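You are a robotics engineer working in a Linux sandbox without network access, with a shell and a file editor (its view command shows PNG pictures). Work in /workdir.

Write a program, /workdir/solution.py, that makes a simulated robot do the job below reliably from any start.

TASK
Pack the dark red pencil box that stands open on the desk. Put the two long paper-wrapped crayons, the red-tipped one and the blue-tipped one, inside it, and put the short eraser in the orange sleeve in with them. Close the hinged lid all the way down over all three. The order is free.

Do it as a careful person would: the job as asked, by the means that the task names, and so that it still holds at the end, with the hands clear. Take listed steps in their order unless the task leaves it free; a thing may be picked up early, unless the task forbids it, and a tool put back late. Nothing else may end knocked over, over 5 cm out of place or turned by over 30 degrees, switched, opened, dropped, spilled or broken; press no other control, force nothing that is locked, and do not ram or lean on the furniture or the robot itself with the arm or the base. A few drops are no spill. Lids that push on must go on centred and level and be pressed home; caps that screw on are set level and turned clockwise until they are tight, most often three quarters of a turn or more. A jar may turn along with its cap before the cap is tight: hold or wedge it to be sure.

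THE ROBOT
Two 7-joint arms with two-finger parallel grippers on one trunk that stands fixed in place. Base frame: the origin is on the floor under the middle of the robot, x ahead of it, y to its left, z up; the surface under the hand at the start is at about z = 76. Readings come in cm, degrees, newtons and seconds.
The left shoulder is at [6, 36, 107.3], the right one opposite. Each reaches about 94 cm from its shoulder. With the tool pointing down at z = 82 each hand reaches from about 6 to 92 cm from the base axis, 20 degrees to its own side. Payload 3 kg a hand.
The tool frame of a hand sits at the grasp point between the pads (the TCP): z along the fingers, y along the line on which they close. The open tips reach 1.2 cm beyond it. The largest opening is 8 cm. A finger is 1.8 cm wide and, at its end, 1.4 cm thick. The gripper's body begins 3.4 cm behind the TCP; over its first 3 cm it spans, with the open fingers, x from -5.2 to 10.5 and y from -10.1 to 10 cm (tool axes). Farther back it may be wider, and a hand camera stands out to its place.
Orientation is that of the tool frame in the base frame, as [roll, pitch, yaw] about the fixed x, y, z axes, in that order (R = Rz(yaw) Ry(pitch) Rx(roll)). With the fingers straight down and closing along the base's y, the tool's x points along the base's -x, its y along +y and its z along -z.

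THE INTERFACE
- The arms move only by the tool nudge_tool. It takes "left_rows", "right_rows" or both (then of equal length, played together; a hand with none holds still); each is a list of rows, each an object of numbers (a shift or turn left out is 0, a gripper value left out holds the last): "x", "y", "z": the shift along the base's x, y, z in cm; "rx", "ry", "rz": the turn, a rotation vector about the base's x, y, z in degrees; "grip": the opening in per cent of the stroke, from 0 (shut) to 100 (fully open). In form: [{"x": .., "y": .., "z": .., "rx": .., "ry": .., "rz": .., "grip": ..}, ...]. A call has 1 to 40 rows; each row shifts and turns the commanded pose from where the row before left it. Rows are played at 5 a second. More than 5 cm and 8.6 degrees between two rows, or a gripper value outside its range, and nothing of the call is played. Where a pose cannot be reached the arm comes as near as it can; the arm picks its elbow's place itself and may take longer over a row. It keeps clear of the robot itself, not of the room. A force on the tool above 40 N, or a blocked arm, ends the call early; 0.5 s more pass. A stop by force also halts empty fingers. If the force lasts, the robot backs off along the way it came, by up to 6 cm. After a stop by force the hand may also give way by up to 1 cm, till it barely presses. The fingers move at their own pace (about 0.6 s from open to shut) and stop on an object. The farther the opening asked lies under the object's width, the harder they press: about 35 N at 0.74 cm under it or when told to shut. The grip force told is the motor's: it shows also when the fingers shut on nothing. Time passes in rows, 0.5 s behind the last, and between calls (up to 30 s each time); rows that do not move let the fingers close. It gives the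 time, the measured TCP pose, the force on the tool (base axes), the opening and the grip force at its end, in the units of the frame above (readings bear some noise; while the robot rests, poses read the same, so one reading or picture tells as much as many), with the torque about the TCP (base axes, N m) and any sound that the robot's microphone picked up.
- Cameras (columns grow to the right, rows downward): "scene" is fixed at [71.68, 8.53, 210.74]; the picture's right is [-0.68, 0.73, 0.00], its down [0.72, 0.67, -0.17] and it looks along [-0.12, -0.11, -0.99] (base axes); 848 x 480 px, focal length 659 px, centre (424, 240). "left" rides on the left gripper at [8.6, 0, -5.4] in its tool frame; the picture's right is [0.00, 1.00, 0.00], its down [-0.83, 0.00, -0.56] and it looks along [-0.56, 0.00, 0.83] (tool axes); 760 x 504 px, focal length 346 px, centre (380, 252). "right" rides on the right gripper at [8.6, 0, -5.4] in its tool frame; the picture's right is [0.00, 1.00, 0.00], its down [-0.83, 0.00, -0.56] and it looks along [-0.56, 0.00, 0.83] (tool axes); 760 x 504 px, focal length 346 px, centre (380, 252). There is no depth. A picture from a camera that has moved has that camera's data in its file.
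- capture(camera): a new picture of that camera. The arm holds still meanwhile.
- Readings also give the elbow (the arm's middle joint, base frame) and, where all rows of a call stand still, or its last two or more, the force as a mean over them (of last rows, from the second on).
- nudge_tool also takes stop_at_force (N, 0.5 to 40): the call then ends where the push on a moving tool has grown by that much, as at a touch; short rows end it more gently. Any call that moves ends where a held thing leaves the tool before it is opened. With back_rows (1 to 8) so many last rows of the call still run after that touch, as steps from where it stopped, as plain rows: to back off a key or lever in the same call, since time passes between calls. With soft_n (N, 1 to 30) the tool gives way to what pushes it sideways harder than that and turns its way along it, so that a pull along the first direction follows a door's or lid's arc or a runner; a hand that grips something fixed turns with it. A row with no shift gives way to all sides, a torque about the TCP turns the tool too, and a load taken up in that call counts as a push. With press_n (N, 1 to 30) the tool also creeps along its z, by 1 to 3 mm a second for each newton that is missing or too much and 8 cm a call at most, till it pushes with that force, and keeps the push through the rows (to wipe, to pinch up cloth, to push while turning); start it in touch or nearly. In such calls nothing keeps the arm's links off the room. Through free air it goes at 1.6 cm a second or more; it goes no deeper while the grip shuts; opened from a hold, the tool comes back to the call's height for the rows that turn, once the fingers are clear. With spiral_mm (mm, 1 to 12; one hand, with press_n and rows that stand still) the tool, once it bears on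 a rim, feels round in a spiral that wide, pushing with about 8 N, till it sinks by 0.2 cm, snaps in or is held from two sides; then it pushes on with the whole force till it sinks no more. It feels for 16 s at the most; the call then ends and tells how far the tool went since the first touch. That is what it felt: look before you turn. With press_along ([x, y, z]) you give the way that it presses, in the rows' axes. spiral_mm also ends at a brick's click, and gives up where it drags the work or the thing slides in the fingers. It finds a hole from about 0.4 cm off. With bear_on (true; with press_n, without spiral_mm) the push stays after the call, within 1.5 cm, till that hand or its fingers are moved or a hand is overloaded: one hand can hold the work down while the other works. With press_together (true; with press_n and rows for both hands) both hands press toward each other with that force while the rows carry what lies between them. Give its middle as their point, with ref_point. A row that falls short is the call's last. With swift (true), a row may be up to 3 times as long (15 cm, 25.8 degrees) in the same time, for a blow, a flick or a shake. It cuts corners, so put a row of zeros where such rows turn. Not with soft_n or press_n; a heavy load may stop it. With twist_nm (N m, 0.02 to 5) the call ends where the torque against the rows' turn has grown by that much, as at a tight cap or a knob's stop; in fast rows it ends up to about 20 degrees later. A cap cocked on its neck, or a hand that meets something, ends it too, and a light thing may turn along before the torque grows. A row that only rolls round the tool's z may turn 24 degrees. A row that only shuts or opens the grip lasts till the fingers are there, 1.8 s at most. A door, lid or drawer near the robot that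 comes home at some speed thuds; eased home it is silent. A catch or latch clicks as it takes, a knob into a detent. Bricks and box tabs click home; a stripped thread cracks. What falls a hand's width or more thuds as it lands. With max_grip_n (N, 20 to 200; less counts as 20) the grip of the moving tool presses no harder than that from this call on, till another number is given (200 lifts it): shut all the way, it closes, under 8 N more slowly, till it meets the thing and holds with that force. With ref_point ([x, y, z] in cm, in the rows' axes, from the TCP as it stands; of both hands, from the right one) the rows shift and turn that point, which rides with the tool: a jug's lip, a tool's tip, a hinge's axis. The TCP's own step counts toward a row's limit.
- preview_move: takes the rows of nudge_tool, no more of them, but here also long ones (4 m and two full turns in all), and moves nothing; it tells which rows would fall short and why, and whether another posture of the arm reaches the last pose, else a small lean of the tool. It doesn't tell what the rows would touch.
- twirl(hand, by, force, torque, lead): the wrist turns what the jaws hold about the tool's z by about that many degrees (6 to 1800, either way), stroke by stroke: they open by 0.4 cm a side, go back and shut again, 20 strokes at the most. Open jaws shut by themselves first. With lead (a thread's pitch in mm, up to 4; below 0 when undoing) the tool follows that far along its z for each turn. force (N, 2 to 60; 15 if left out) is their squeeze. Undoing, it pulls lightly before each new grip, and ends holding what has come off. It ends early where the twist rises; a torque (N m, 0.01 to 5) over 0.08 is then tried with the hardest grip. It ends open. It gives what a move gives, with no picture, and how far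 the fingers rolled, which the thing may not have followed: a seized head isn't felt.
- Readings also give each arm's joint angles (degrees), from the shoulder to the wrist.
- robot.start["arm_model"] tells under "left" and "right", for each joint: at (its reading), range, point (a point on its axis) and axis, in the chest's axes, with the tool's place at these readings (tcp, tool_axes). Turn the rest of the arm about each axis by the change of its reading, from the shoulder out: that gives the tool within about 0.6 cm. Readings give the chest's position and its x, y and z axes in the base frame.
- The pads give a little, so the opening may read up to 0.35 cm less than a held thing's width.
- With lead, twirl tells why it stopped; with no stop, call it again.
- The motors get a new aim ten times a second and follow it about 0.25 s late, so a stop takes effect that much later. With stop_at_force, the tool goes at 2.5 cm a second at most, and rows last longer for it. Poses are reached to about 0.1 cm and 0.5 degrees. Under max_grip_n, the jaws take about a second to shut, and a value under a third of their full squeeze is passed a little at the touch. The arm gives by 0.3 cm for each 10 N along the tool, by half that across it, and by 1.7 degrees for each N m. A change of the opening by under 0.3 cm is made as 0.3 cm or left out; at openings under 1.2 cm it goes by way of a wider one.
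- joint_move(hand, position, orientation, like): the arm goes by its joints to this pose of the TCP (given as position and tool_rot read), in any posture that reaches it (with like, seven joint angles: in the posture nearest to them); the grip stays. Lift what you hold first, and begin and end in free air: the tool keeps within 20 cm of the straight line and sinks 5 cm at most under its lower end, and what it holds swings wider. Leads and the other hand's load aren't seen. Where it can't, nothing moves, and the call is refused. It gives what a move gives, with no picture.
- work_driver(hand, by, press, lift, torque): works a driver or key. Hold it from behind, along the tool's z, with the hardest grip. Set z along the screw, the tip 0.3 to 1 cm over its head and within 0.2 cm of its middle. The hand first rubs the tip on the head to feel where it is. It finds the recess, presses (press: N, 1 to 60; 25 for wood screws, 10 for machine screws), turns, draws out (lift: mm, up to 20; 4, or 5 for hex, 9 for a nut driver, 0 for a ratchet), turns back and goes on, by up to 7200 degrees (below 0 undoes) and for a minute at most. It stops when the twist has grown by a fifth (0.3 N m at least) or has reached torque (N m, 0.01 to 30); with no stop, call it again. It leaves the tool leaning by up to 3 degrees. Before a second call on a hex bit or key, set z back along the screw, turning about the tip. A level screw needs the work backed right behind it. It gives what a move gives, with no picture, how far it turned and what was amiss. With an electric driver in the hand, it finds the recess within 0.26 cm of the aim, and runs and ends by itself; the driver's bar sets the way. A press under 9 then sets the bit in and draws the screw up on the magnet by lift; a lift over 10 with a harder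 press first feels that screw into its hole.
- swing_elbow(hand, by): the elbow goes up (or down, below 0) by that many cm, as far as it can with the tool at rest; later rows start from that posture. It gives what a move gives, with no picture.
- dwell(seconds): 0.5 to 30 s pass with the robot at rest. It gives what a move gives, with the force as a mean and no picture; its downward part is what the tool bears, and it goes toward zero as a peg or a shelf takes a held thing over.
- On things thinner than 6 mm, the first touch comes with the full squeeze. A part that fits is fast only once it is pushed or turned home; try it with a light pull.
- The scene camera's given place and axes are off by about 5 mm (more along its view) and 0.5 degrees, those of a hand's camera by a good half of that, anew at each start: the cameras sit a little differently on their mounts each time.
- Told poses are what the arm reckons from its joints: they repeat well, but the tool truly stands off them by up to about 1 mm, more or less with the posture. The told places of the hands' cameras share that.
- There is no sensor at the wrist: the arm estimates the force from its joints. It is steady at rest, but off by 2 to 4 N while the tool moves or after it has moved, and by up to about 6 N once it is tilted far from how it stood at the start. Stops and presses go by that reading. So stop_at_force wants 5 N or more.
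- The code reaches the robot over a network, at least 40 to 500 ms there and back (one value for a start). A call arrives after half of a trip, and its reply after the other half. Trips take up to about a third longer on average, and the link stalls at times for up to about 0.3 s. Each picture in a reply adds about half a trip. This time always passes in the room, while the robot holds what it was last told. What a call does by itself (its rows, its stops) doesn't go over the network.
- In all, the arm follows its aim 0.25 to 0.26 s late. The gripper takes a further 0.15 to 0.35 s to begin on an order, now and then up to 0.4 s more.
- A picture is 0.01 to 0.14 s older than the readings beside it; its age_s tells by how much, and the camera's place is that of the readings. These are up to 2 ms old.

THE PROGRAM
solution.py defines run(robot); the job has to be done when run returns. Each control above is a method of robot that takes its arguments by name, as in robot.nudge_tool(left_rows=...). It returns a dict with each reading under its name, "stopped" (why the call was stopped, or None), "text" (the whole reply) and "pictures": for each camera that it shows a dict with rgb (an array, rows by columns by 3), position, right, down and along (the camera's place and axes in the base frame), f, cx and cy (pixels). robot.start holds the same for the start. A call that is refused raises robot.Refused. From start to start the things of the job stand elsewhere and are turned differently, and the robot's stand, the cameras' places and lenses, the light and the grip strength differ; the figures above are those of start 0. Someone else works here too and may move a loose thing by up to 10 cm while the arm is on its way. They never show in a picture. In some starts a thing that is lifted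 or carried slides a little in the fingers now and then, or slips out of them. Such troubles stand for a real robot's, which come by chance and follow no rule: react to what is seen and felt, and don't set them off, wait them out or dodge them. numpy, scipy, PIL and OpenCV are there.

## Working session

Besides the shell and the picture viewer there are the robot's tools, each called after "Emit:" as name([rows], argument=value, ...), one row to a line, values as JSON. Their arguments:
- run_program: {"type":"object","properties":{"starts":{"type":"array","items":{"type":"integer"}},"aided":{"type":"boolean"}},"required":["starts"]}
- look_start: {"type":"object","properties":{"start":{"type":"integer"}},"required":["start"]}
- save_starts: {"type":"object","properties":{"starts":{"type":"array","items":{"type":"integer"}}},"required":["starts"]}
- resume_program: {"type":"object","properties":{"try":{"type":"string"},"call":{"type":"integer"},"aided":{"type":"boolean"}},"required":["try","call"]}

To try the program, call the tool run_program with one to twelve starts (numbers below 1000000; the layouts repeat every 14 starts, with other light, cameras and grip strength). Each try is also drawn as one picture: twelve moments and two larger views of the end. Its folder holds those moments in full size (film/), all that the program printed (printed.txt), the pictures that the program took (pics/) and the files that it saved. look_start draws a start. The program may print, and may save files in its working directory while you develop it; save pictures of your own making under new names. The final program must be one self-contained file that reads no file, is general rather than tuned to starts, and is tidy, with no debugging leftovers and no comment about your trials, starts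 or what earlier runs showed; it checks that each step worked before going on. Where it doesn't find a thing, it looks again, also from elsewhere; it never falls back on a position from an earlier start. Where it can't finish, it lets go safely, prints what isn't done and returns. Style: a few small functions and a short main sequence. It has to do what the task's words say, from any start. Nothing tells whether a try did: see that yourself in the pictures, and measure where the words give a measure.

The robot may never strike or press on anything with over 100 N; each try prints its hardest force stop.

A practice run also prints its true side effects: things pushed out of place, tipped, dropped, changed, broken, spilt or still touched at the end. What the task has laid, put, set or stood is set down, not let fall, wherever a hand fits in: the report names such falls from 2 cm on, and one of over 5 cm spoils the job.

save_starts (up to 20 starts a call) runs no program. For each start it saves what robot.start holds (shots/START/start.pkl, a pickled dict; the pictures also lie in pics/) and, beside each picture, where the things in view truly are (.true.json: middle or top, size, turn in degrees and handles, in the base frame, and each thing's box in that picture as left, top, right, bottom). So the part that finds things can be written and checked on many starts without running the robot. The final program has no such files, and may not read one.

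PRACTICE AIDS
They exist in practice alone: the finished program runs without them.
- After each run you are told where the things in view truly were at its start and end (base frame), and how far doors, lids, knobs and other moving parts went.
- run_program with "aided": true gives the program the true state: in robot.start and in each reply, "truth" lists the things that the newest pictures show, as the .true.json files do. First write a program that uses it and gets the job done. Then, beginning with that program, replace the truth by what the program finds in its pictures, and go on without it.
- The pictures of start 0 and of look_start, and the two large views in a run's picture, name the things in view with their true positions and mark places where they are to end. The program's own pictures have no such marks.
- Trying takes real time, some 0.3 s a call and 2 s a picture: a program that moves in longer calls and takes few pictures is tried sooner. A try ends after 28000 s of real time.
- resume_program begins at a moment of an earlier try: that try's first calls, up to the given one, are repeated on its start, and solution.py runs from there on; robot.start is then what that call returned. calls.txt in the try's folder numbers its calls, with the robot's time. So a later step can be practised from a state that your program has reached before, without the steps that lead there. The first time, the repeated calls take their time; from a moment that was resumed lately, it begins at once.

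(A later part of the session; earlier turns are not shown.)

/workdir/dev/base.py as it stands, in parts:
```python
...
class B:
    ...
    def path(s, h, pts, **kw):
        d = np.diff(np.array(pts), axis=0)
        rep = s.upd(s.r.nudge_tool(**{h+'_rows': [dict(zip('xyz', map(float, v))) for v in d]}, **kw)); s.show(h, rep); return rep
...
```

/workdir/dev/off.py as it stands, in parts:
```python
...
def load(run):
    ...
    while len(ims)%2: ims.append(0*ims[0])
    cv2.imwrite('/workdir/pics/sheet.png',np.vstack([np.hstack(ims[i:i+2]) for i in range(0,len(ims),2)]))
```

Emit:
run_program(starts=[140,141,142,143,144,145,146])

```text
start 140: the program ran to its end; ended at 441 s after 207 calls; force stops 0; side effects: none; picture: runs/015_start140/film.png
truly, at the start (base frame, cm): crayon middle [54.8, 11.3, 76.4], turned -139.0 degrees; pencil box middle [61.6, -5.4, 77.7], turned 166.0 degrees; crayon middle [61.9, 25.7, 76.4], turned 172.0 degrees; eraser middle [55.5, -32.8, 76.6], turned -11.0 degrees; pencil box lid middle [59.8, -13.0, 84.7], turned to 100.0 degrees (shut 0.0, open 100.0); hole press lever middle [81.6, -41.0, 89.5], turned to -0.0 degrees (shut 0.0, open 30.0); chipboard scrap middle [78.2, -32.9, 76.1], turned -20.0 degrees; chipboard scrap middle [79.0, -20.1, 76.1], turned -65.0 degrees
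truly, at the end (base frame, cm): pencil box middle [61.9, -5.4, 77.7], turned 167.0 degrees; pencil box lid middle [61.9, -5.4, 80.6], turned to -0.0 degrees (shut 0.0, open 100.0); hole press lever middle [81.6, -41.0, 89.5], turned to -0.0 degrees (shut 0.0, open 30.0); embosser crank middle [79.3, -69.0, 87.2], turned to 0.0 degrees (shut 0.0, open 720.0); rubber stamp middle [80.0, 44.0, 77.4], turned -90.0 degrees; hole press pin middle [86.5, -41.0, 83.0], slid to -0.0 (shut 0.0, open 2.2); wooden plaque middle [81.5, 56.0, 76.6], turned -87.0 degrees; rubber stamp middle [85.5, 44.0, 77.4], turned -85.0 degrees; embosser bed middle [87.5, -62.8, 79.8], slid to 0.0 (shut 0.0, open 12.0); sanding block middle [81.0, 70.0, 77.5], turned 0.0 degrees; embosser roller middle [87.5, -69.0, 82.0], turned to -0.0 degrees (shut 0.0, open 360.0); hole press middle [85.3, -41.0, 81.0], turned -90.0 degrees; chipboard scrap middle [78.2, -32.9, 76.1], turned -20.0 degrees; ink pad middle [84.0, 33.0, 76.8], turned -90.0 degrees; embossing press middle [87.5, -69.0, 81.1], turned -90.0 degrees
truly, parts that move: pencil box lid turns from 0 (shut) to 100 (open) degrees: 100 at the start, -0 to 100 on the way, -0 at the end; hole press lever turns from 0 (shut) to 30 (open) degrees: -0 at the start, -0 to -0 on the way, -0 at the end; embosser crank turns from 0 (shut) to 720 (open) degrees: 0 at the start, 0 to 0 on the way, 0 at the end; hole press pin slides from 0 (shut) to 22 (open) mm: -0 at the start, -0 to -0 on the way, -0 at the end; embosser bed slides from 0 (shut) to 120 (open) mm: 0 at the start, 0 to 0 on the way, 0 at the end; embosser roller turns from 0 (shut) to 360 (open) degrees: -0 at the start, -0 to -0 on the way, -0 at the end; middle desk drawer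 slides from 0 (shut) to 320 (open) mm: 0 at the start, 0 to 0 on the way, 0 at the end; right desk drawer slides from 0 (shut) to 320 (open) mm: 0 at the start, 0 to 0 on the way, 0 at the end
Setback: the left hand did not get where it was sent (stopped in row 4 (left hand): the held thing left the tool; the commanded pose is now the measured one)
Done: both crayons and the eraser are in the box, and its lid is shut.

start 141: the program ran to its end; ended at 370 s after 179 calls; force stops 0; side effects: none; picture: runs/015_start141/film.png
truly, at the start (base frame, cm): crayon middle [59.8, 29.5, 76.4], turned 29.0 degrees; pencil box middle [50.0, -1.0, 77.7], turned 7.0 degrees; crayon middle [47.6, 20.0, 76.4], turned -178.0 degrees; eraser middle [43.2, -15.1, 76.6], turned 85.0 degrees; pencil box lid middle [49.1, 6.7, 84.7], turned to 100.0 degrees (shut 0.0, open 100.0); hole press lever middle [71.6, -36.0, 89.5], turned to -0.0 degrees (shut 0.0, open 30.0); chipboard scrap middle [69.0, -15.1, 76.1], turned -65.0 degrees; chipboard scrap middle [68.2, -28.0, 76.1], turned -20.0 degrees; hole press pin middle [76.5, -36.0, 83.0], slid to -0.0 (shut 0.0, open 2.2); self-adhesive rose middle [77.0, -23.0, 76.6], turned -16.0 degrees; waxed backing card middle [78.0, -20.8, 76.0], turned -98.0 degrees; self-adhesive rose middle [79.0, -18.5, 76.6], turned -53.0 degrees; hole press middle [75.2, -36.0, 81.0], turned -90.0 degrees; chipboard scrap middle [75.1, 28.9, 76.1], turned -105.0 degrees; ink pad middle [74.0, 38.0, 76.8], turned -90.0 degrees; chipboard scrap middle [81.6, 30.3, 76.1], turned -40.0 degrees
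truly, at the end (base frame, cm): pencil box middle [50.1, -0.8, 77.7], turned 7.0 degrees; pencil box lid middle [50.1, -0.8, 80.6], turned to -0.0 degrees (shut 0.0, open 100.0); embosser crank middle [69.3, -64.0, 87.2], turned to 0.0 degrees (shut 0.0, open 720.0); hole press lever middle [71.6, -36.0, 89.5], turned to -0.0 degrees (shut 0.0, open 30.0); rubber stamp middle [70.0, 49.0, 77.4], turned -90.0 degrees; embosser roller middle [77.5, -64.0, 82.0], turned to -0.0 degrees (shut 0.0, open 360.0); embosser bed middle [77.5, -57.8, 79.8], slid to 0.0 (shut 0.0, open 12.0); rubber stamp middle [75.5, 49.0, 77.4], turned -85.0 degrees; wooden plaque middle [71.5, 61.0, 76.6], turned -87.0 degrees; embossing press middle [77.5, -64.0, 81.1], turned -90.0 degrees; ink pad middle [74.0, 38.0, 76.8], turned -90.0 degrees; hole press middle [75.2, -36.0, 81.0], turned -90.0 degrees; paint dauber middle [83.5, 61.0, 80.1], turned -90.0 degrees; sanding block middle [71.0, 75.0, 77.5], turned 0.0 degrees; chipboard scrap middle [68.2, -28.0, 76.1], turned -20.0 degrees; paint palette middle [86.0, 52.0, 76.5], turned -90.0 degrees
truly, parts that move: pencil box lid turns from 0 (shut) to 100 (open) degrees: 100 at the start, -0 to 100 on the way, -0 at the end; hole press lever turns from 0 (shut) to 30 (open) degrees: -0 at the start, -0 to -0 on the way, -0 at the end; hole press pin slides from 0 (shut) to 22 (open) mm: -0 at the start, -0 to -0 on the way, -0 at the end; embosser crank turns from 0 (shut) to 720 (open) degrees: 0 at the start, 0 to 0 on the way, 0 at the end; embosser bed slides from 0 (shut) to 120 (open) mm: 0 at the start, 0 to 0 on the way, 0 at the end; embosser roller turns from 0 (shut) to 360 (open) degrees: -0 at the start, -0 to -0 on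 the way, -0 at the end; glue gun switch slides from 0 (shut) to 8 (open) mm: 0 at the start, 0 to 0 on the way, 0 at the end; middle desk drawer slides from 0 (shut) to 320 (open) mm: 0 at the start, 0 to 0 on the way, 0 at the end
Done: both crayons and the eraser are in the box, and its lid is shut.

start 142: the program ran to its end; ended at 360 s after 172 calls; force stops 0; side effects: none; picture: runs/015_start142/film.png
truly, at the start (base frame, cm): crayon middle [59.8, 8.4, 76.4], turned 110.0 degrees; pencil box middle [69.6, -8.8, 77.7], turned 83.0 degrees; crayon middle [51.8, 33.8, 76.4], turned -108.0 degrees; eraser middle [57.8, -13.1, 76.6], turned 157.0 degrees; pencil box lid middle [61.9, -7.9, 84.7], turned to 100.0 degrees (shut 0.0, open 100.0); hole press lever middle [81.6, -36.0, 89.5], turned to -0.0 degrees (shut 0.0, open 30.0); chipboard scrap middle [79.0, -15.1, 76.1], turned -65.0 degrees; chipboard scrap middle [78.2, -28.0, 76.1], turned -20.0 degrees; chipboard scrap middle [85.1, 28.9, 76.1], turned -105.0 degrees; hole press pin middle [86.5, -36.0, 83.0], slid to -0.0 (shut 0.0, open 2.2); ink pad middle [84.0, 38.0, 76.8], turned -90.0 degrees
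truly, at the end (base frame, cm): pencil box middle [69.3, -8.7, 77.7], turned 85.0 degrees; pencil box lid middle [69.3, -8.7, 80.6], turned to -0.0 degrees (shut 0.0, open 100.0); embosser crank middle [79.3, -64.0, 87.2], turned to 0.0 degrees (shut 0.0, open 720.0); hole press lever middle [81.6, -36.0, 89.5], turned to -0.0 degrees (shut 0.0, open 30.0); rubber stamp middle [80.0, 49.0, 77.4], turned -90.0 degrees; wooden plaque middle [81.5, 61.0, 76.6], turned -87.0 degrees; hole press pin middle [86.5, -36.0, 83.0], slid to -0.0 (shut 0.0, open 2.2); embosser roller middle [87.5, -64.0, 82.0], turned to -0.0 degrees (shut 0.0, open 360.0); rubber stamp middle [85.5, 49.0, 77.4], turned -85.0 degrees; embosser bed middle [87.5, -57.8, 79.8], slid to 0.0 (shut 0.0, open 12.0); ink pad middle [84.0, 38.0, 76.8], turned -90.0 degrees; embossing press middle [87.5, -64.0, 81.1], turned -90.0 degrees; hole press middle [85.2, -36.0, 81.0], turned -90.0 degrees; sanding block middle [81.0, 75.0, 77.5], turned 0.0 degrees
truly, parts that move: pencil box lid turns from 0 (shut) to 100 (open) degrees: 100 at the start, -0 to 100 on the way, -0 at the end; hole press lever turns from 0 (shut) to 30 (open) degrees: -0 at the start, -0 to -0 on the way, -0 at the end; hole press pin slides from 0 (shut) to 22 (open) mm: -0 at the start, -0 to -0 on the way, -0 at the end; embosser crank turns from 0 (shut) to 720 (open) degrees: 0 at the start, 0 to 0 on the way, 0 at the end; roller yoke slides from 0 (shut) to 3 (open) mm: -0 at the start, -0 to -0 on the way, -0 at the end; embosser bed slides from 0 (shut) to 120 (open) mm: 0 at the start, 0 to 0 on the way, 0 at the end; embosser roller turns from 0 (shut) to 360 (open) degrees: -0 at the start, -0 to -0 on the way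, -0 at the end; middle desk drawer slides from 0 (shut) to 320 (open) mm: 0 at the start, 0 to 0 on the way, 0 at the end
Setback: the right hand did not get where it was sent (stopped in row 28 (right hand): the held thing left the tool; the commanded pose is now the measured one)
Done: both crayons and the eraser are in the box, and its lid is shut.

start 143: the program ran to its end; ended at 522 s after 228 calls; force stops 0; side effects: none; picture: runs/015_start143/film.png
truly, at the start (base frame, cm): crayon middle [65.7, 36.7, 76.4], turned -118.0 degrees; pencil box middle [54.3, 1.2, 77.7], turned 165.0 degrees; crayon middle [64.8, 25.1, 76.4], turned -47.0 degrees; eraser middle [57.3, -11.8, 76.6], turned -81.0 degrees; pencil box lid middle [52.2, -6.3, 84.7], turned to 100.0 degrees (shut 0.0, open 100.0); hole press lever middle [76.6, -41.0, 89.5], turned to -0.0 degrees (shut 0.0, open 30.0); chipboard scrap middle [74.0, -20.1, 76.1], turned -65.0 degrees; chipboard scrap middle [73.2, -32.9, 76.1], turned -20.0 degrees; self-adhesive rose middle [84.0, -23.5, 76.6], turned -53.0 degrees; self-adhesive rose middle [82.0, -28.0, 76.6], turned -16.0 degrees; hole press pin middle [81.5, -41.0, 83.0], slid to -0.0 (shut 0.0, open 2.2); waxed backing card middle [83.0, -25.7, 76.0], turned -98.0 degrees; ink pad middle [79.0, 33.0, 76.8], turned -90.0 degrees; rubber stamp middle [75.0, 44.0, 77.4], turned -90.0 degrees; sequin pot lid middle [89.3, -4.8, 77.8], turned -90.0 degrees
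truly, at the end (base frame, cm): pencil box middle [54.5, 1.1, 77.7], turned 164.0 degrees; pencil box lid middle [54.4, 1.2, 80.6], turned to -0.0 degrees (shut 0.0, open 100.0); hole press lever middle [76.6, -41.0, 89.5], turned to -0.0 degrees (shut 0.0, open 30.0); embosser crank middle [74.3, -69.0, 87.2], turned to 0.0 degrees (shut 0.0, open 720.0); hole press pin middle [81.5, -41.0, 83.0], slid to -0.0 (shut 0.0, open 2.2); rubber stamp middle [75.0, 44.0, 77.4], turned -90.0 degrees; wooden plaque middle [76.5, 56.0, 76.6], turned -87.0 degrees; embosser bed middle [82.5, -62.8, 79.8], slid to 0.0 (shut 0.0, open 12.0); rubber stamp middle [80.5, 44.0, 77.4], turned -85.0 degrees; embosser roller middle [82.5, -69.0, 82.0], turned to -0.0 degrees (shut 0.0, open 360.0); hole press middle [80.3, -41.0, 81.0], turned -90.0 degrees; sanding block middle [76.0, 70.0, 77.5], turned 0.0 degrees; chipboard scrap middle [73.2, -32.9, 76.1], turned -20.0 degrees; ink pad middle [79.0, 33.0, 76.8], turned -90.0 degrees; embossing press middle [82.5, -69.0, 81.1], turned -90.0 degrees; paint dauber middle [88.5, 56.0, 80.1], turned -90.0 degrees
truly, parts that move: pencil box lid turns from 0 (shut) to 100 (open) degrees: 100 at the start, -0 to 100 on the way, -0 at the end; hole press lever turns from 0 (shut) to 30 (open) degrees: -0 at the start, -0 to -0 on the way, -0 at the end; hole press pin slides from 0 (shut) to 22 (open) mm: -0 at the start, -0 to -0 on the way, -0 at the end; embosser bed slides from 0 (shut) to 120 (open) mm: 0 at the start, 0 to 0 on the way, 0 at the end; embosser roller turns from 0 (shut) to 360 (open) degrees: -0 at the start, -0 to -0 on the way, -0 at the end; embosser crank turns from 0 (shut) to 720 (open) degrees: 0 at the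 start, 0 to 0 on the way, 0 at the end; middle desk drawer slides from 0 (shut) to 320 (open) mm: 0 at the start, 0 to 0 on the way, 0 at the end; left desk drawer slides from 0 (shut) to 320 (open) mm: 0 at the start, 0 to 0 on the way, 0 at the end
Setback: the red crayon is no longer where it was
Setback: the right hand did not get where it was sent (stopped in row 5 (right hand): the held thing left the tool; the commanded pose is now the measured one)
Done: both crayons and the eraser are in the box, and its lid is shut.

start 144: the program ran to its end; ended at 403 s after 207 calls; force stops 0; side effects: none; picture: runs/015_start144/film.png
truly, at the start (base frame, cm): crayon middle [49.8, 33.3, 76.4], turned -73.0 degrees; pencil box middle [60.4, 0.4, 77.7], turned -105.0 degrees; crayon middle [49.9, 5.6, 76.4], turned -87.0 degrees; eraser middle [62.6, -36.9, 76.6], turned -138.0 degrees; pencil box lid middle [67.9, -1.6, 84.7], turned to 100.0 degrees (shut 0.0, open 100.0); chipboard scrap middle [74.0, -20.1, 76.1], turned -65.0 degrees; hole press lever middle [76.6, -41.0, 89.5], turned to -0.0 degrees (shut 0.0, open 30.0); ink pad middle [79.0, 33.0, 76.8], turned -90.0 degrees; chipboard scrap middle [73.2, -32.9, 76.1], turned -20.0 degrees; rubber stamp middle [75.0, 44.0, 77.4], turned -90.0 degrees; chipboard scrap middle [80.1, 23.9, 76.1], turned -105.0 degrees
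truly, at the end (base frame, cm): pencil box middle [60.5, 0.3, 77.7], turned -105.0 degrees; pencil box lid middle [60.5, 0.3, 80.6], turned to -0.0 degrees (shut 0.0, open 100.0); hole press lever middle [76.6, -41.0, 89.5], turned to -0.0 degrees (shut 0.0, open 30.0); hole press pin middle [81.5, -41.0, 83.0], slid to -0.0 (shut 0.0, open 2.2); rubber stamp middle [75.0, 44.0, 77.4], turned -90.0 degrees; wooden plaque middle [76.5, 56.0, 76.6], turned -87.0 degrees; embosser bed middle [82.5, -62.8, 79.8], slid to 0.0 (shut 0.0, open 12.0); rubber stamp middle [80.5, 44.0, 77.4], turned -85.0 degrees; embosser roller middle [82.5, -69.0, 82.0], turned to -0.0 degrees (shut 0.0, open 360.0); hole press middle [80.3, -41.0, 81.0], turned -90.0 degrees; sanding block middle [76.0, 70.0, 77.5], turned 0.0 degrees; chipboard scrap middle [73.2, -32.9, 76.1], turned -20.0 degrees; ink pad middle [79.0, 33.0, 76.8], turned -90.0 degrees; embossing press middle [82.5, -69.0, 81.1], turned -90.0 degrees; paint dauber middle [88.5, 56.0, 80.1], turned -90.0 degrees; left desk drawer middle [63.1, 55.0, 65.3], slid to 0.0 (shut 0.0, open 32.0)
truly, parts that move: pencil box lid turns from 0 (shut) to 100 (open) degrees: 100 at the start, -0 to 100 on the way, -0 at the end; hole press lever turns from 0 (shut) to 30 (open) degrees: -0 at the start, -0 to -0 on the way, -0 at the end; hole press pin slides from 0 (shut) to 22 (open) mm: -0 at the start, -0 to -0 on the way, -0 at the end; roller yoke slides from 0 (shut) to 3 (open) mm: -0 at the start, -0 to -0 on the way, -0 at the end; embosser bed slides from 0 (shut) to 120 (open) mm: 0 at the start, 0 to 0 on the way, 0 at the end; embosser roller turns from 0 (shut) to 360 (open) degrees: -0 at the start, -0 to -0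 on the way, -0 at the end; embosser crank turns from 0 (shut) to 720 (open) degrees: 0 at the start, 0 to 0 on the way, 0 at the end; middle desk drawer slides from 0 (shut) to 320 (open) mm: 0 at the start, 0 to 0 on the way, 0 at the end
Setback: the left hand did not get where it was sent (stopped in row 4 (left hand): the held thing left the tool; the commanded pose is now the measured one)
Done: both crayons and the eraser are in the box, and its lid is shut.

start 145: the program ran to its end; ended at 444 s after 198 calls; force stops 0; side effects: none; picture: runs/015_start145/film.png
truly, at the start (base frame, cm): crayon middle [68.4, 34.2, 76.4], turned -78.0 degrees; pencil box middle [57.2, -3.1, 77.7], turned -40.0 degrees; crayon middle [59.9, 21.7, 76.4], turned -43.0 degrees; eraser middle [53.5, -27.6, 76.6], turned 155.0 degrees; pencil box lid middle [62.2, 2.9, 84.7], turned to 100.0 degrees (shut 0.0, open 100.0); chipboard scrap middle [79.0, -25.1, 76.1], turned -65.0 degrees; hole press lever middle [81.6, -46.0, 89.5], turned to -0.0 degrees (shut 0.0, open 30.0); chipboard scrap middle [78.2, -38.0, 76.1], turned -20.0 degrees; self-adhesive rose middle [87.0, -33.0, 76.6], turned -16.0 degrees; self-adhesive rose middle [89.0, -28.5, 76.6], turned -53.0 degrees; waxed backing card middle [88.0, -30.8, 76.0], turned -98.0 degrees
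truly, at the end (base frame, cm): pencil box middle [57.3, -3.1, 77.7], turned -39.0 degrees; pencil box lid middle [57.3, -3.2, 80.6], turned to -0.0 degrees (shut 0.0, open 100.0); hole press lever middle [81.6, -46.0, 89.5], turned to -0.0 degrees (shut 0.0, open 30.0); embosser crank middle [79.3, -74.0, 87.2], turned to 0.0 degrees (shut 0.0, open 720.0); hole press pin middle [86.5, -46.0, 83.0], slid to -0.0 (shut 0.0, open 2.2); wooden plaque middle [81.5, 51.0, 76.6], turned -87.0 degrees; rubber stamp middle [80.0, 39.0, 77.4], turned -90.0 degrees; sanding block middle [81.0, 65.0, 77.5], turned 0.0 degrees; chipboard scrap middle [78.2, -38.0, 76.1], turned -20.0 degrees; hole press middle [85.2, -46.0, 81.0], turned -90.0 degrees; rubber stamp middle [85.5, 39.0, 77.4], turned -85.0 degrees; embosser bed middle [87.5, -67.8, 79.8], slid to 0.0 (shut 0.0, open 12.0)
truly, parts that move: pencil box lid turns from 0 (shut) to 100 (open) degrees: 100 at the start, -0 to 100 on the way, -0 at the end; hole press lever turns from 0 (shut) to 30 (open) degrees: -0 at the start, -0 to -0 on the way, -0 at the end; embosser bed slides from 0 (shut) to 120 (open) mm: 0 at the start, 0 to 0 on the way, 0 at the end; embosser roller turns from 0 (shut) to 360 (open) degrees: -0 at the start, -0 to -0 on the way, -0 at the end; hole press pin slides from 0 (shut) to 22 (open) mm: -0 at the start, -0 to -0 on the way, -0 at the end; embosser crank turns from 0 (shut) to 720 (open) degrees: 0 at the start, 0 to 0 on the way, 0 at the end; middle desk drawer slides from 0 (shut) to 320 (open) mm: 0 at the start, 0 to 0 on the way, 0 at the end; left desk drawer slides from 0 (shut) to 320 (open) mm: 0 at the start, 0 to 0 on the way, 0 at the end
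Setback: the blue crayon is no longer where it was
Done: both crayons and the eraser are in the box, and its lid is shut.

start 146: the program ran to its end; ended at 396 s after 207 calls; force stops 0; side effects: none; picture: runs/015_start146/film.png
truly, at the start (base frame, cm): crayon middle [67.6, 34.2, 76.4], turned 89.0 degrees; pencil box middle [60.5, 1.0, 77.7], turned -150.0 degrees; crayon middle [51.9, 24.7, 76.4], turned 39.0 degrees; eraser middle [45.5, -16.5, 76.6], turned -102.0 degrees; pencil box lid middle [64.4, -5.8, 84.7], turned to 100.0 degrees (shut 0.0, open 100.0); hole press lever middle [76.6, -46.0, 89.5], turned to -0.0 degrees (shut 0.0, open 30.0); chipboard scrap middle [74.0, -25.1, 76.1], turned -65.0 degrees; chipboard scrap middle [73.2, -38.0, 76.1], turned -20.0 degrees; self-adhesive rose middle [82.0, -33.0, 76.6], turned -16.0 degrees; self-adhesive rose middle [84.0, -28.5, 76.6], turned -53.0 degrees; waxed backing card middle [83.0, -30.8, 76.0], turned -98.0 degrees; hole press pin middle [81.5, -46.0, 83.0], slid to -0.0 (shut 0.0, open 2.2); hole press middle [80.2, -46.0, 81.0], turned -90.0 degrees; rubber stamp middle [75.0, 39.0, 77.4], turned -90.0 degrees; sequin pot lid middle [89.3, -9.9, 77.8], turned -90.0 degrees; pink craft mat middle [85.8, -5.0, 76.1], turned -103.0 degrees
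truly, at the end (base frame, cm): pencil box middle [60.7, 0.9, 77.7], turned -150.0 degrees; pencil box lid middle [60.7, 0.9, 80.6], turned to -0.0 degrees (shut 0.0, open 100.0); hole press lever middle [76.6, -46.0, 89.5], turned to -0.0 degrees (shut 0.0, open 30.0); embosser crank middle [74.3, -74.0, 87.2], turned to 0.0 degrees (shut 0.0, open 720.0); hole press pin middle [81.5, -46.0, 83.0], slid to -0.0 (shut 0.0, open 2.2); wooden plaque middle [76.5, 51.0, 76.6], turned -87.0 degrees; rubber stamp middle [75.0, 39.0, 77.4], turned -90.0 degrees; sanding block middle [76.0, 65.0, 77.5], turned 0.0 degrees; hole press middle [80.2, -46.0, 81.0], turned -90.0 degrees; chipboard scrap middle [73.2, -38.0, 76.1], turned -20.0 degrees; rubber stamp middle [80.5, 39.0, 77.4], turned -85.0 degrees; embosser bed middle [82.5, -67.8, 79.8], slid to 0.0 (shut 0.0, open 12.0); paint dauber middle [88.5, 51.0, 80.1], turned -90.0 degrees; embosser roller middle [82.5, -74.0, 82.0], turned to -0.0 degrees (shut 0.0, open 360.0); sponge middle [77.0, 76.0, 77.6]; self-adhesive rose middle [82.0, -33.0, 76.6], turned -16.0 degrees
truly, parts that move: pencil box lid turns from 0 (shut) to 100 (open) degrees: 100 at the start, -0 to 100 on the way, -0 at the end; hole press lever turns from 0 (shut) to 30 (open) degrees: -0 at the start, -0 to -0 on the way, -0 at the end; hole press pin slides from 0 (shut) to 22 (open) mm: -0 at the start, -0 to -0 on the way, -0 at the end; embosser crank turns from 0 (shut) to 720 (open) degrees: 0 at the start, 0 to 0 on the way, 0 at the end; embosser bed slides from 0 (shut) to 120 (open) mm: 0 at the start, 0 to 0 on the way, 0 at the end; embosser roller turns from 0 (shut) to 360 (open) degrees: -0 at the start, -0 to -0 on the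 way, -0 at the end; middle desk drawer slides from 0 (shut) to 320 (open) mm: 0 at the start, 0 to 0 on the way, 0 at the end; left desk drawer slides from 0 (shut) to 320 (open) mm: 0 at the start, 0 to 0 on the way, 0 at the end
Setback: the left hand did not get where it was sent (stopped in row 4 (left hand): the held thing left the tool; the commanded pose is now the measured one)
Done: both crayons and the eraser are in the box, and its lid is shut.
```

```bash
cd /workdir; ls runs/015_start140/pics | tail -8; ls runs/015_start140/film; tail -5 runs/015_start140/calls.txt | cut -c1-200; grep -n -i "press_n\|bear" runs/015_start140/calls.txt | cut -c1-160 | head; cat runs/015_start140/pics/$(ls runs/015_start140/pics | grep json | tail -1)
```

```text
242_left.json
242_left.png
243_right.json
243_right.png
245_left.json
245_left.png
246_right.json
246_right.png
00_0s.png
01_24s.png
02_53s.png
03_82s.png
04_106s.png
05_131s.png
06_169s.png
07_202s.png
08_251s.png
09_311s.png
10_369s.png
11_441s.png
203 436.6 s capture
204 437.1 s capture
205 440.0 s nudge_tool
206 440.3 s capture
207 440.8 s capture
{"position": [53.79, -52.15, 117.8], "right": [-0.0006, 1.0, 0.0001], "down": [0.9694, 0.0005, 0.2457], "along": [0.2457, 0.0003, -0.9694], "f": 346.3, "cx": 380.0, "cy": 252.0, "age_s": 0.031}
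```

```bash
cd /workdir; cat > dev/inside.py <<'E'
import sys,json,glob,os,re,numpy as np,cv2
# last look_into_box picture (camera at about z=106..110, yaw 0) and the final scene view
tiles=[]
for run in sys.argv[1:]:
    best=None
    for j in sorted(glob.glob(f'runs/{run}/pics/*.json'),key=lambda p:int(os.path.basename(p).split('_')[0])):
        if 'true' in j: continue
        d=json.load(open(j))
        if abs(d['position'][2]-108.8)<0.6 and abs(d['along'][0]-0.245)<0.03 and abs(d['along'][1])<0.03: best=j
    im=cv2.imread(best[:-5]+'.png')[60:400,190:570].copy()
    end=cv2.imread(sorted(glob.glob(f'runs/{run}/film/*.png'))[-1])
    h,w=end.shape[:2]; end=cv2.resize(end[int(h*.08):int(h*.98),int(w*.3):int(w*.63)],(220,340),interpolation=cv2.INTER_AREA)
    t=np.hstack([im,end]); cv2.putText(t,run,(5,18),0,.55,(255,255,255),2); tiles.append(t)
while len(tiles)%3: tiles.append(0*tiles[0])
cv2.imwrite('pics/sheet.png',np.vstack([np.hstack(tiles[i:i+3]) for i in range(0,len(tiles),3)]))
E
python3 dev/inside.py 015_start14{0,1,2,3,4,5,6}
```

```text
(no output)
```

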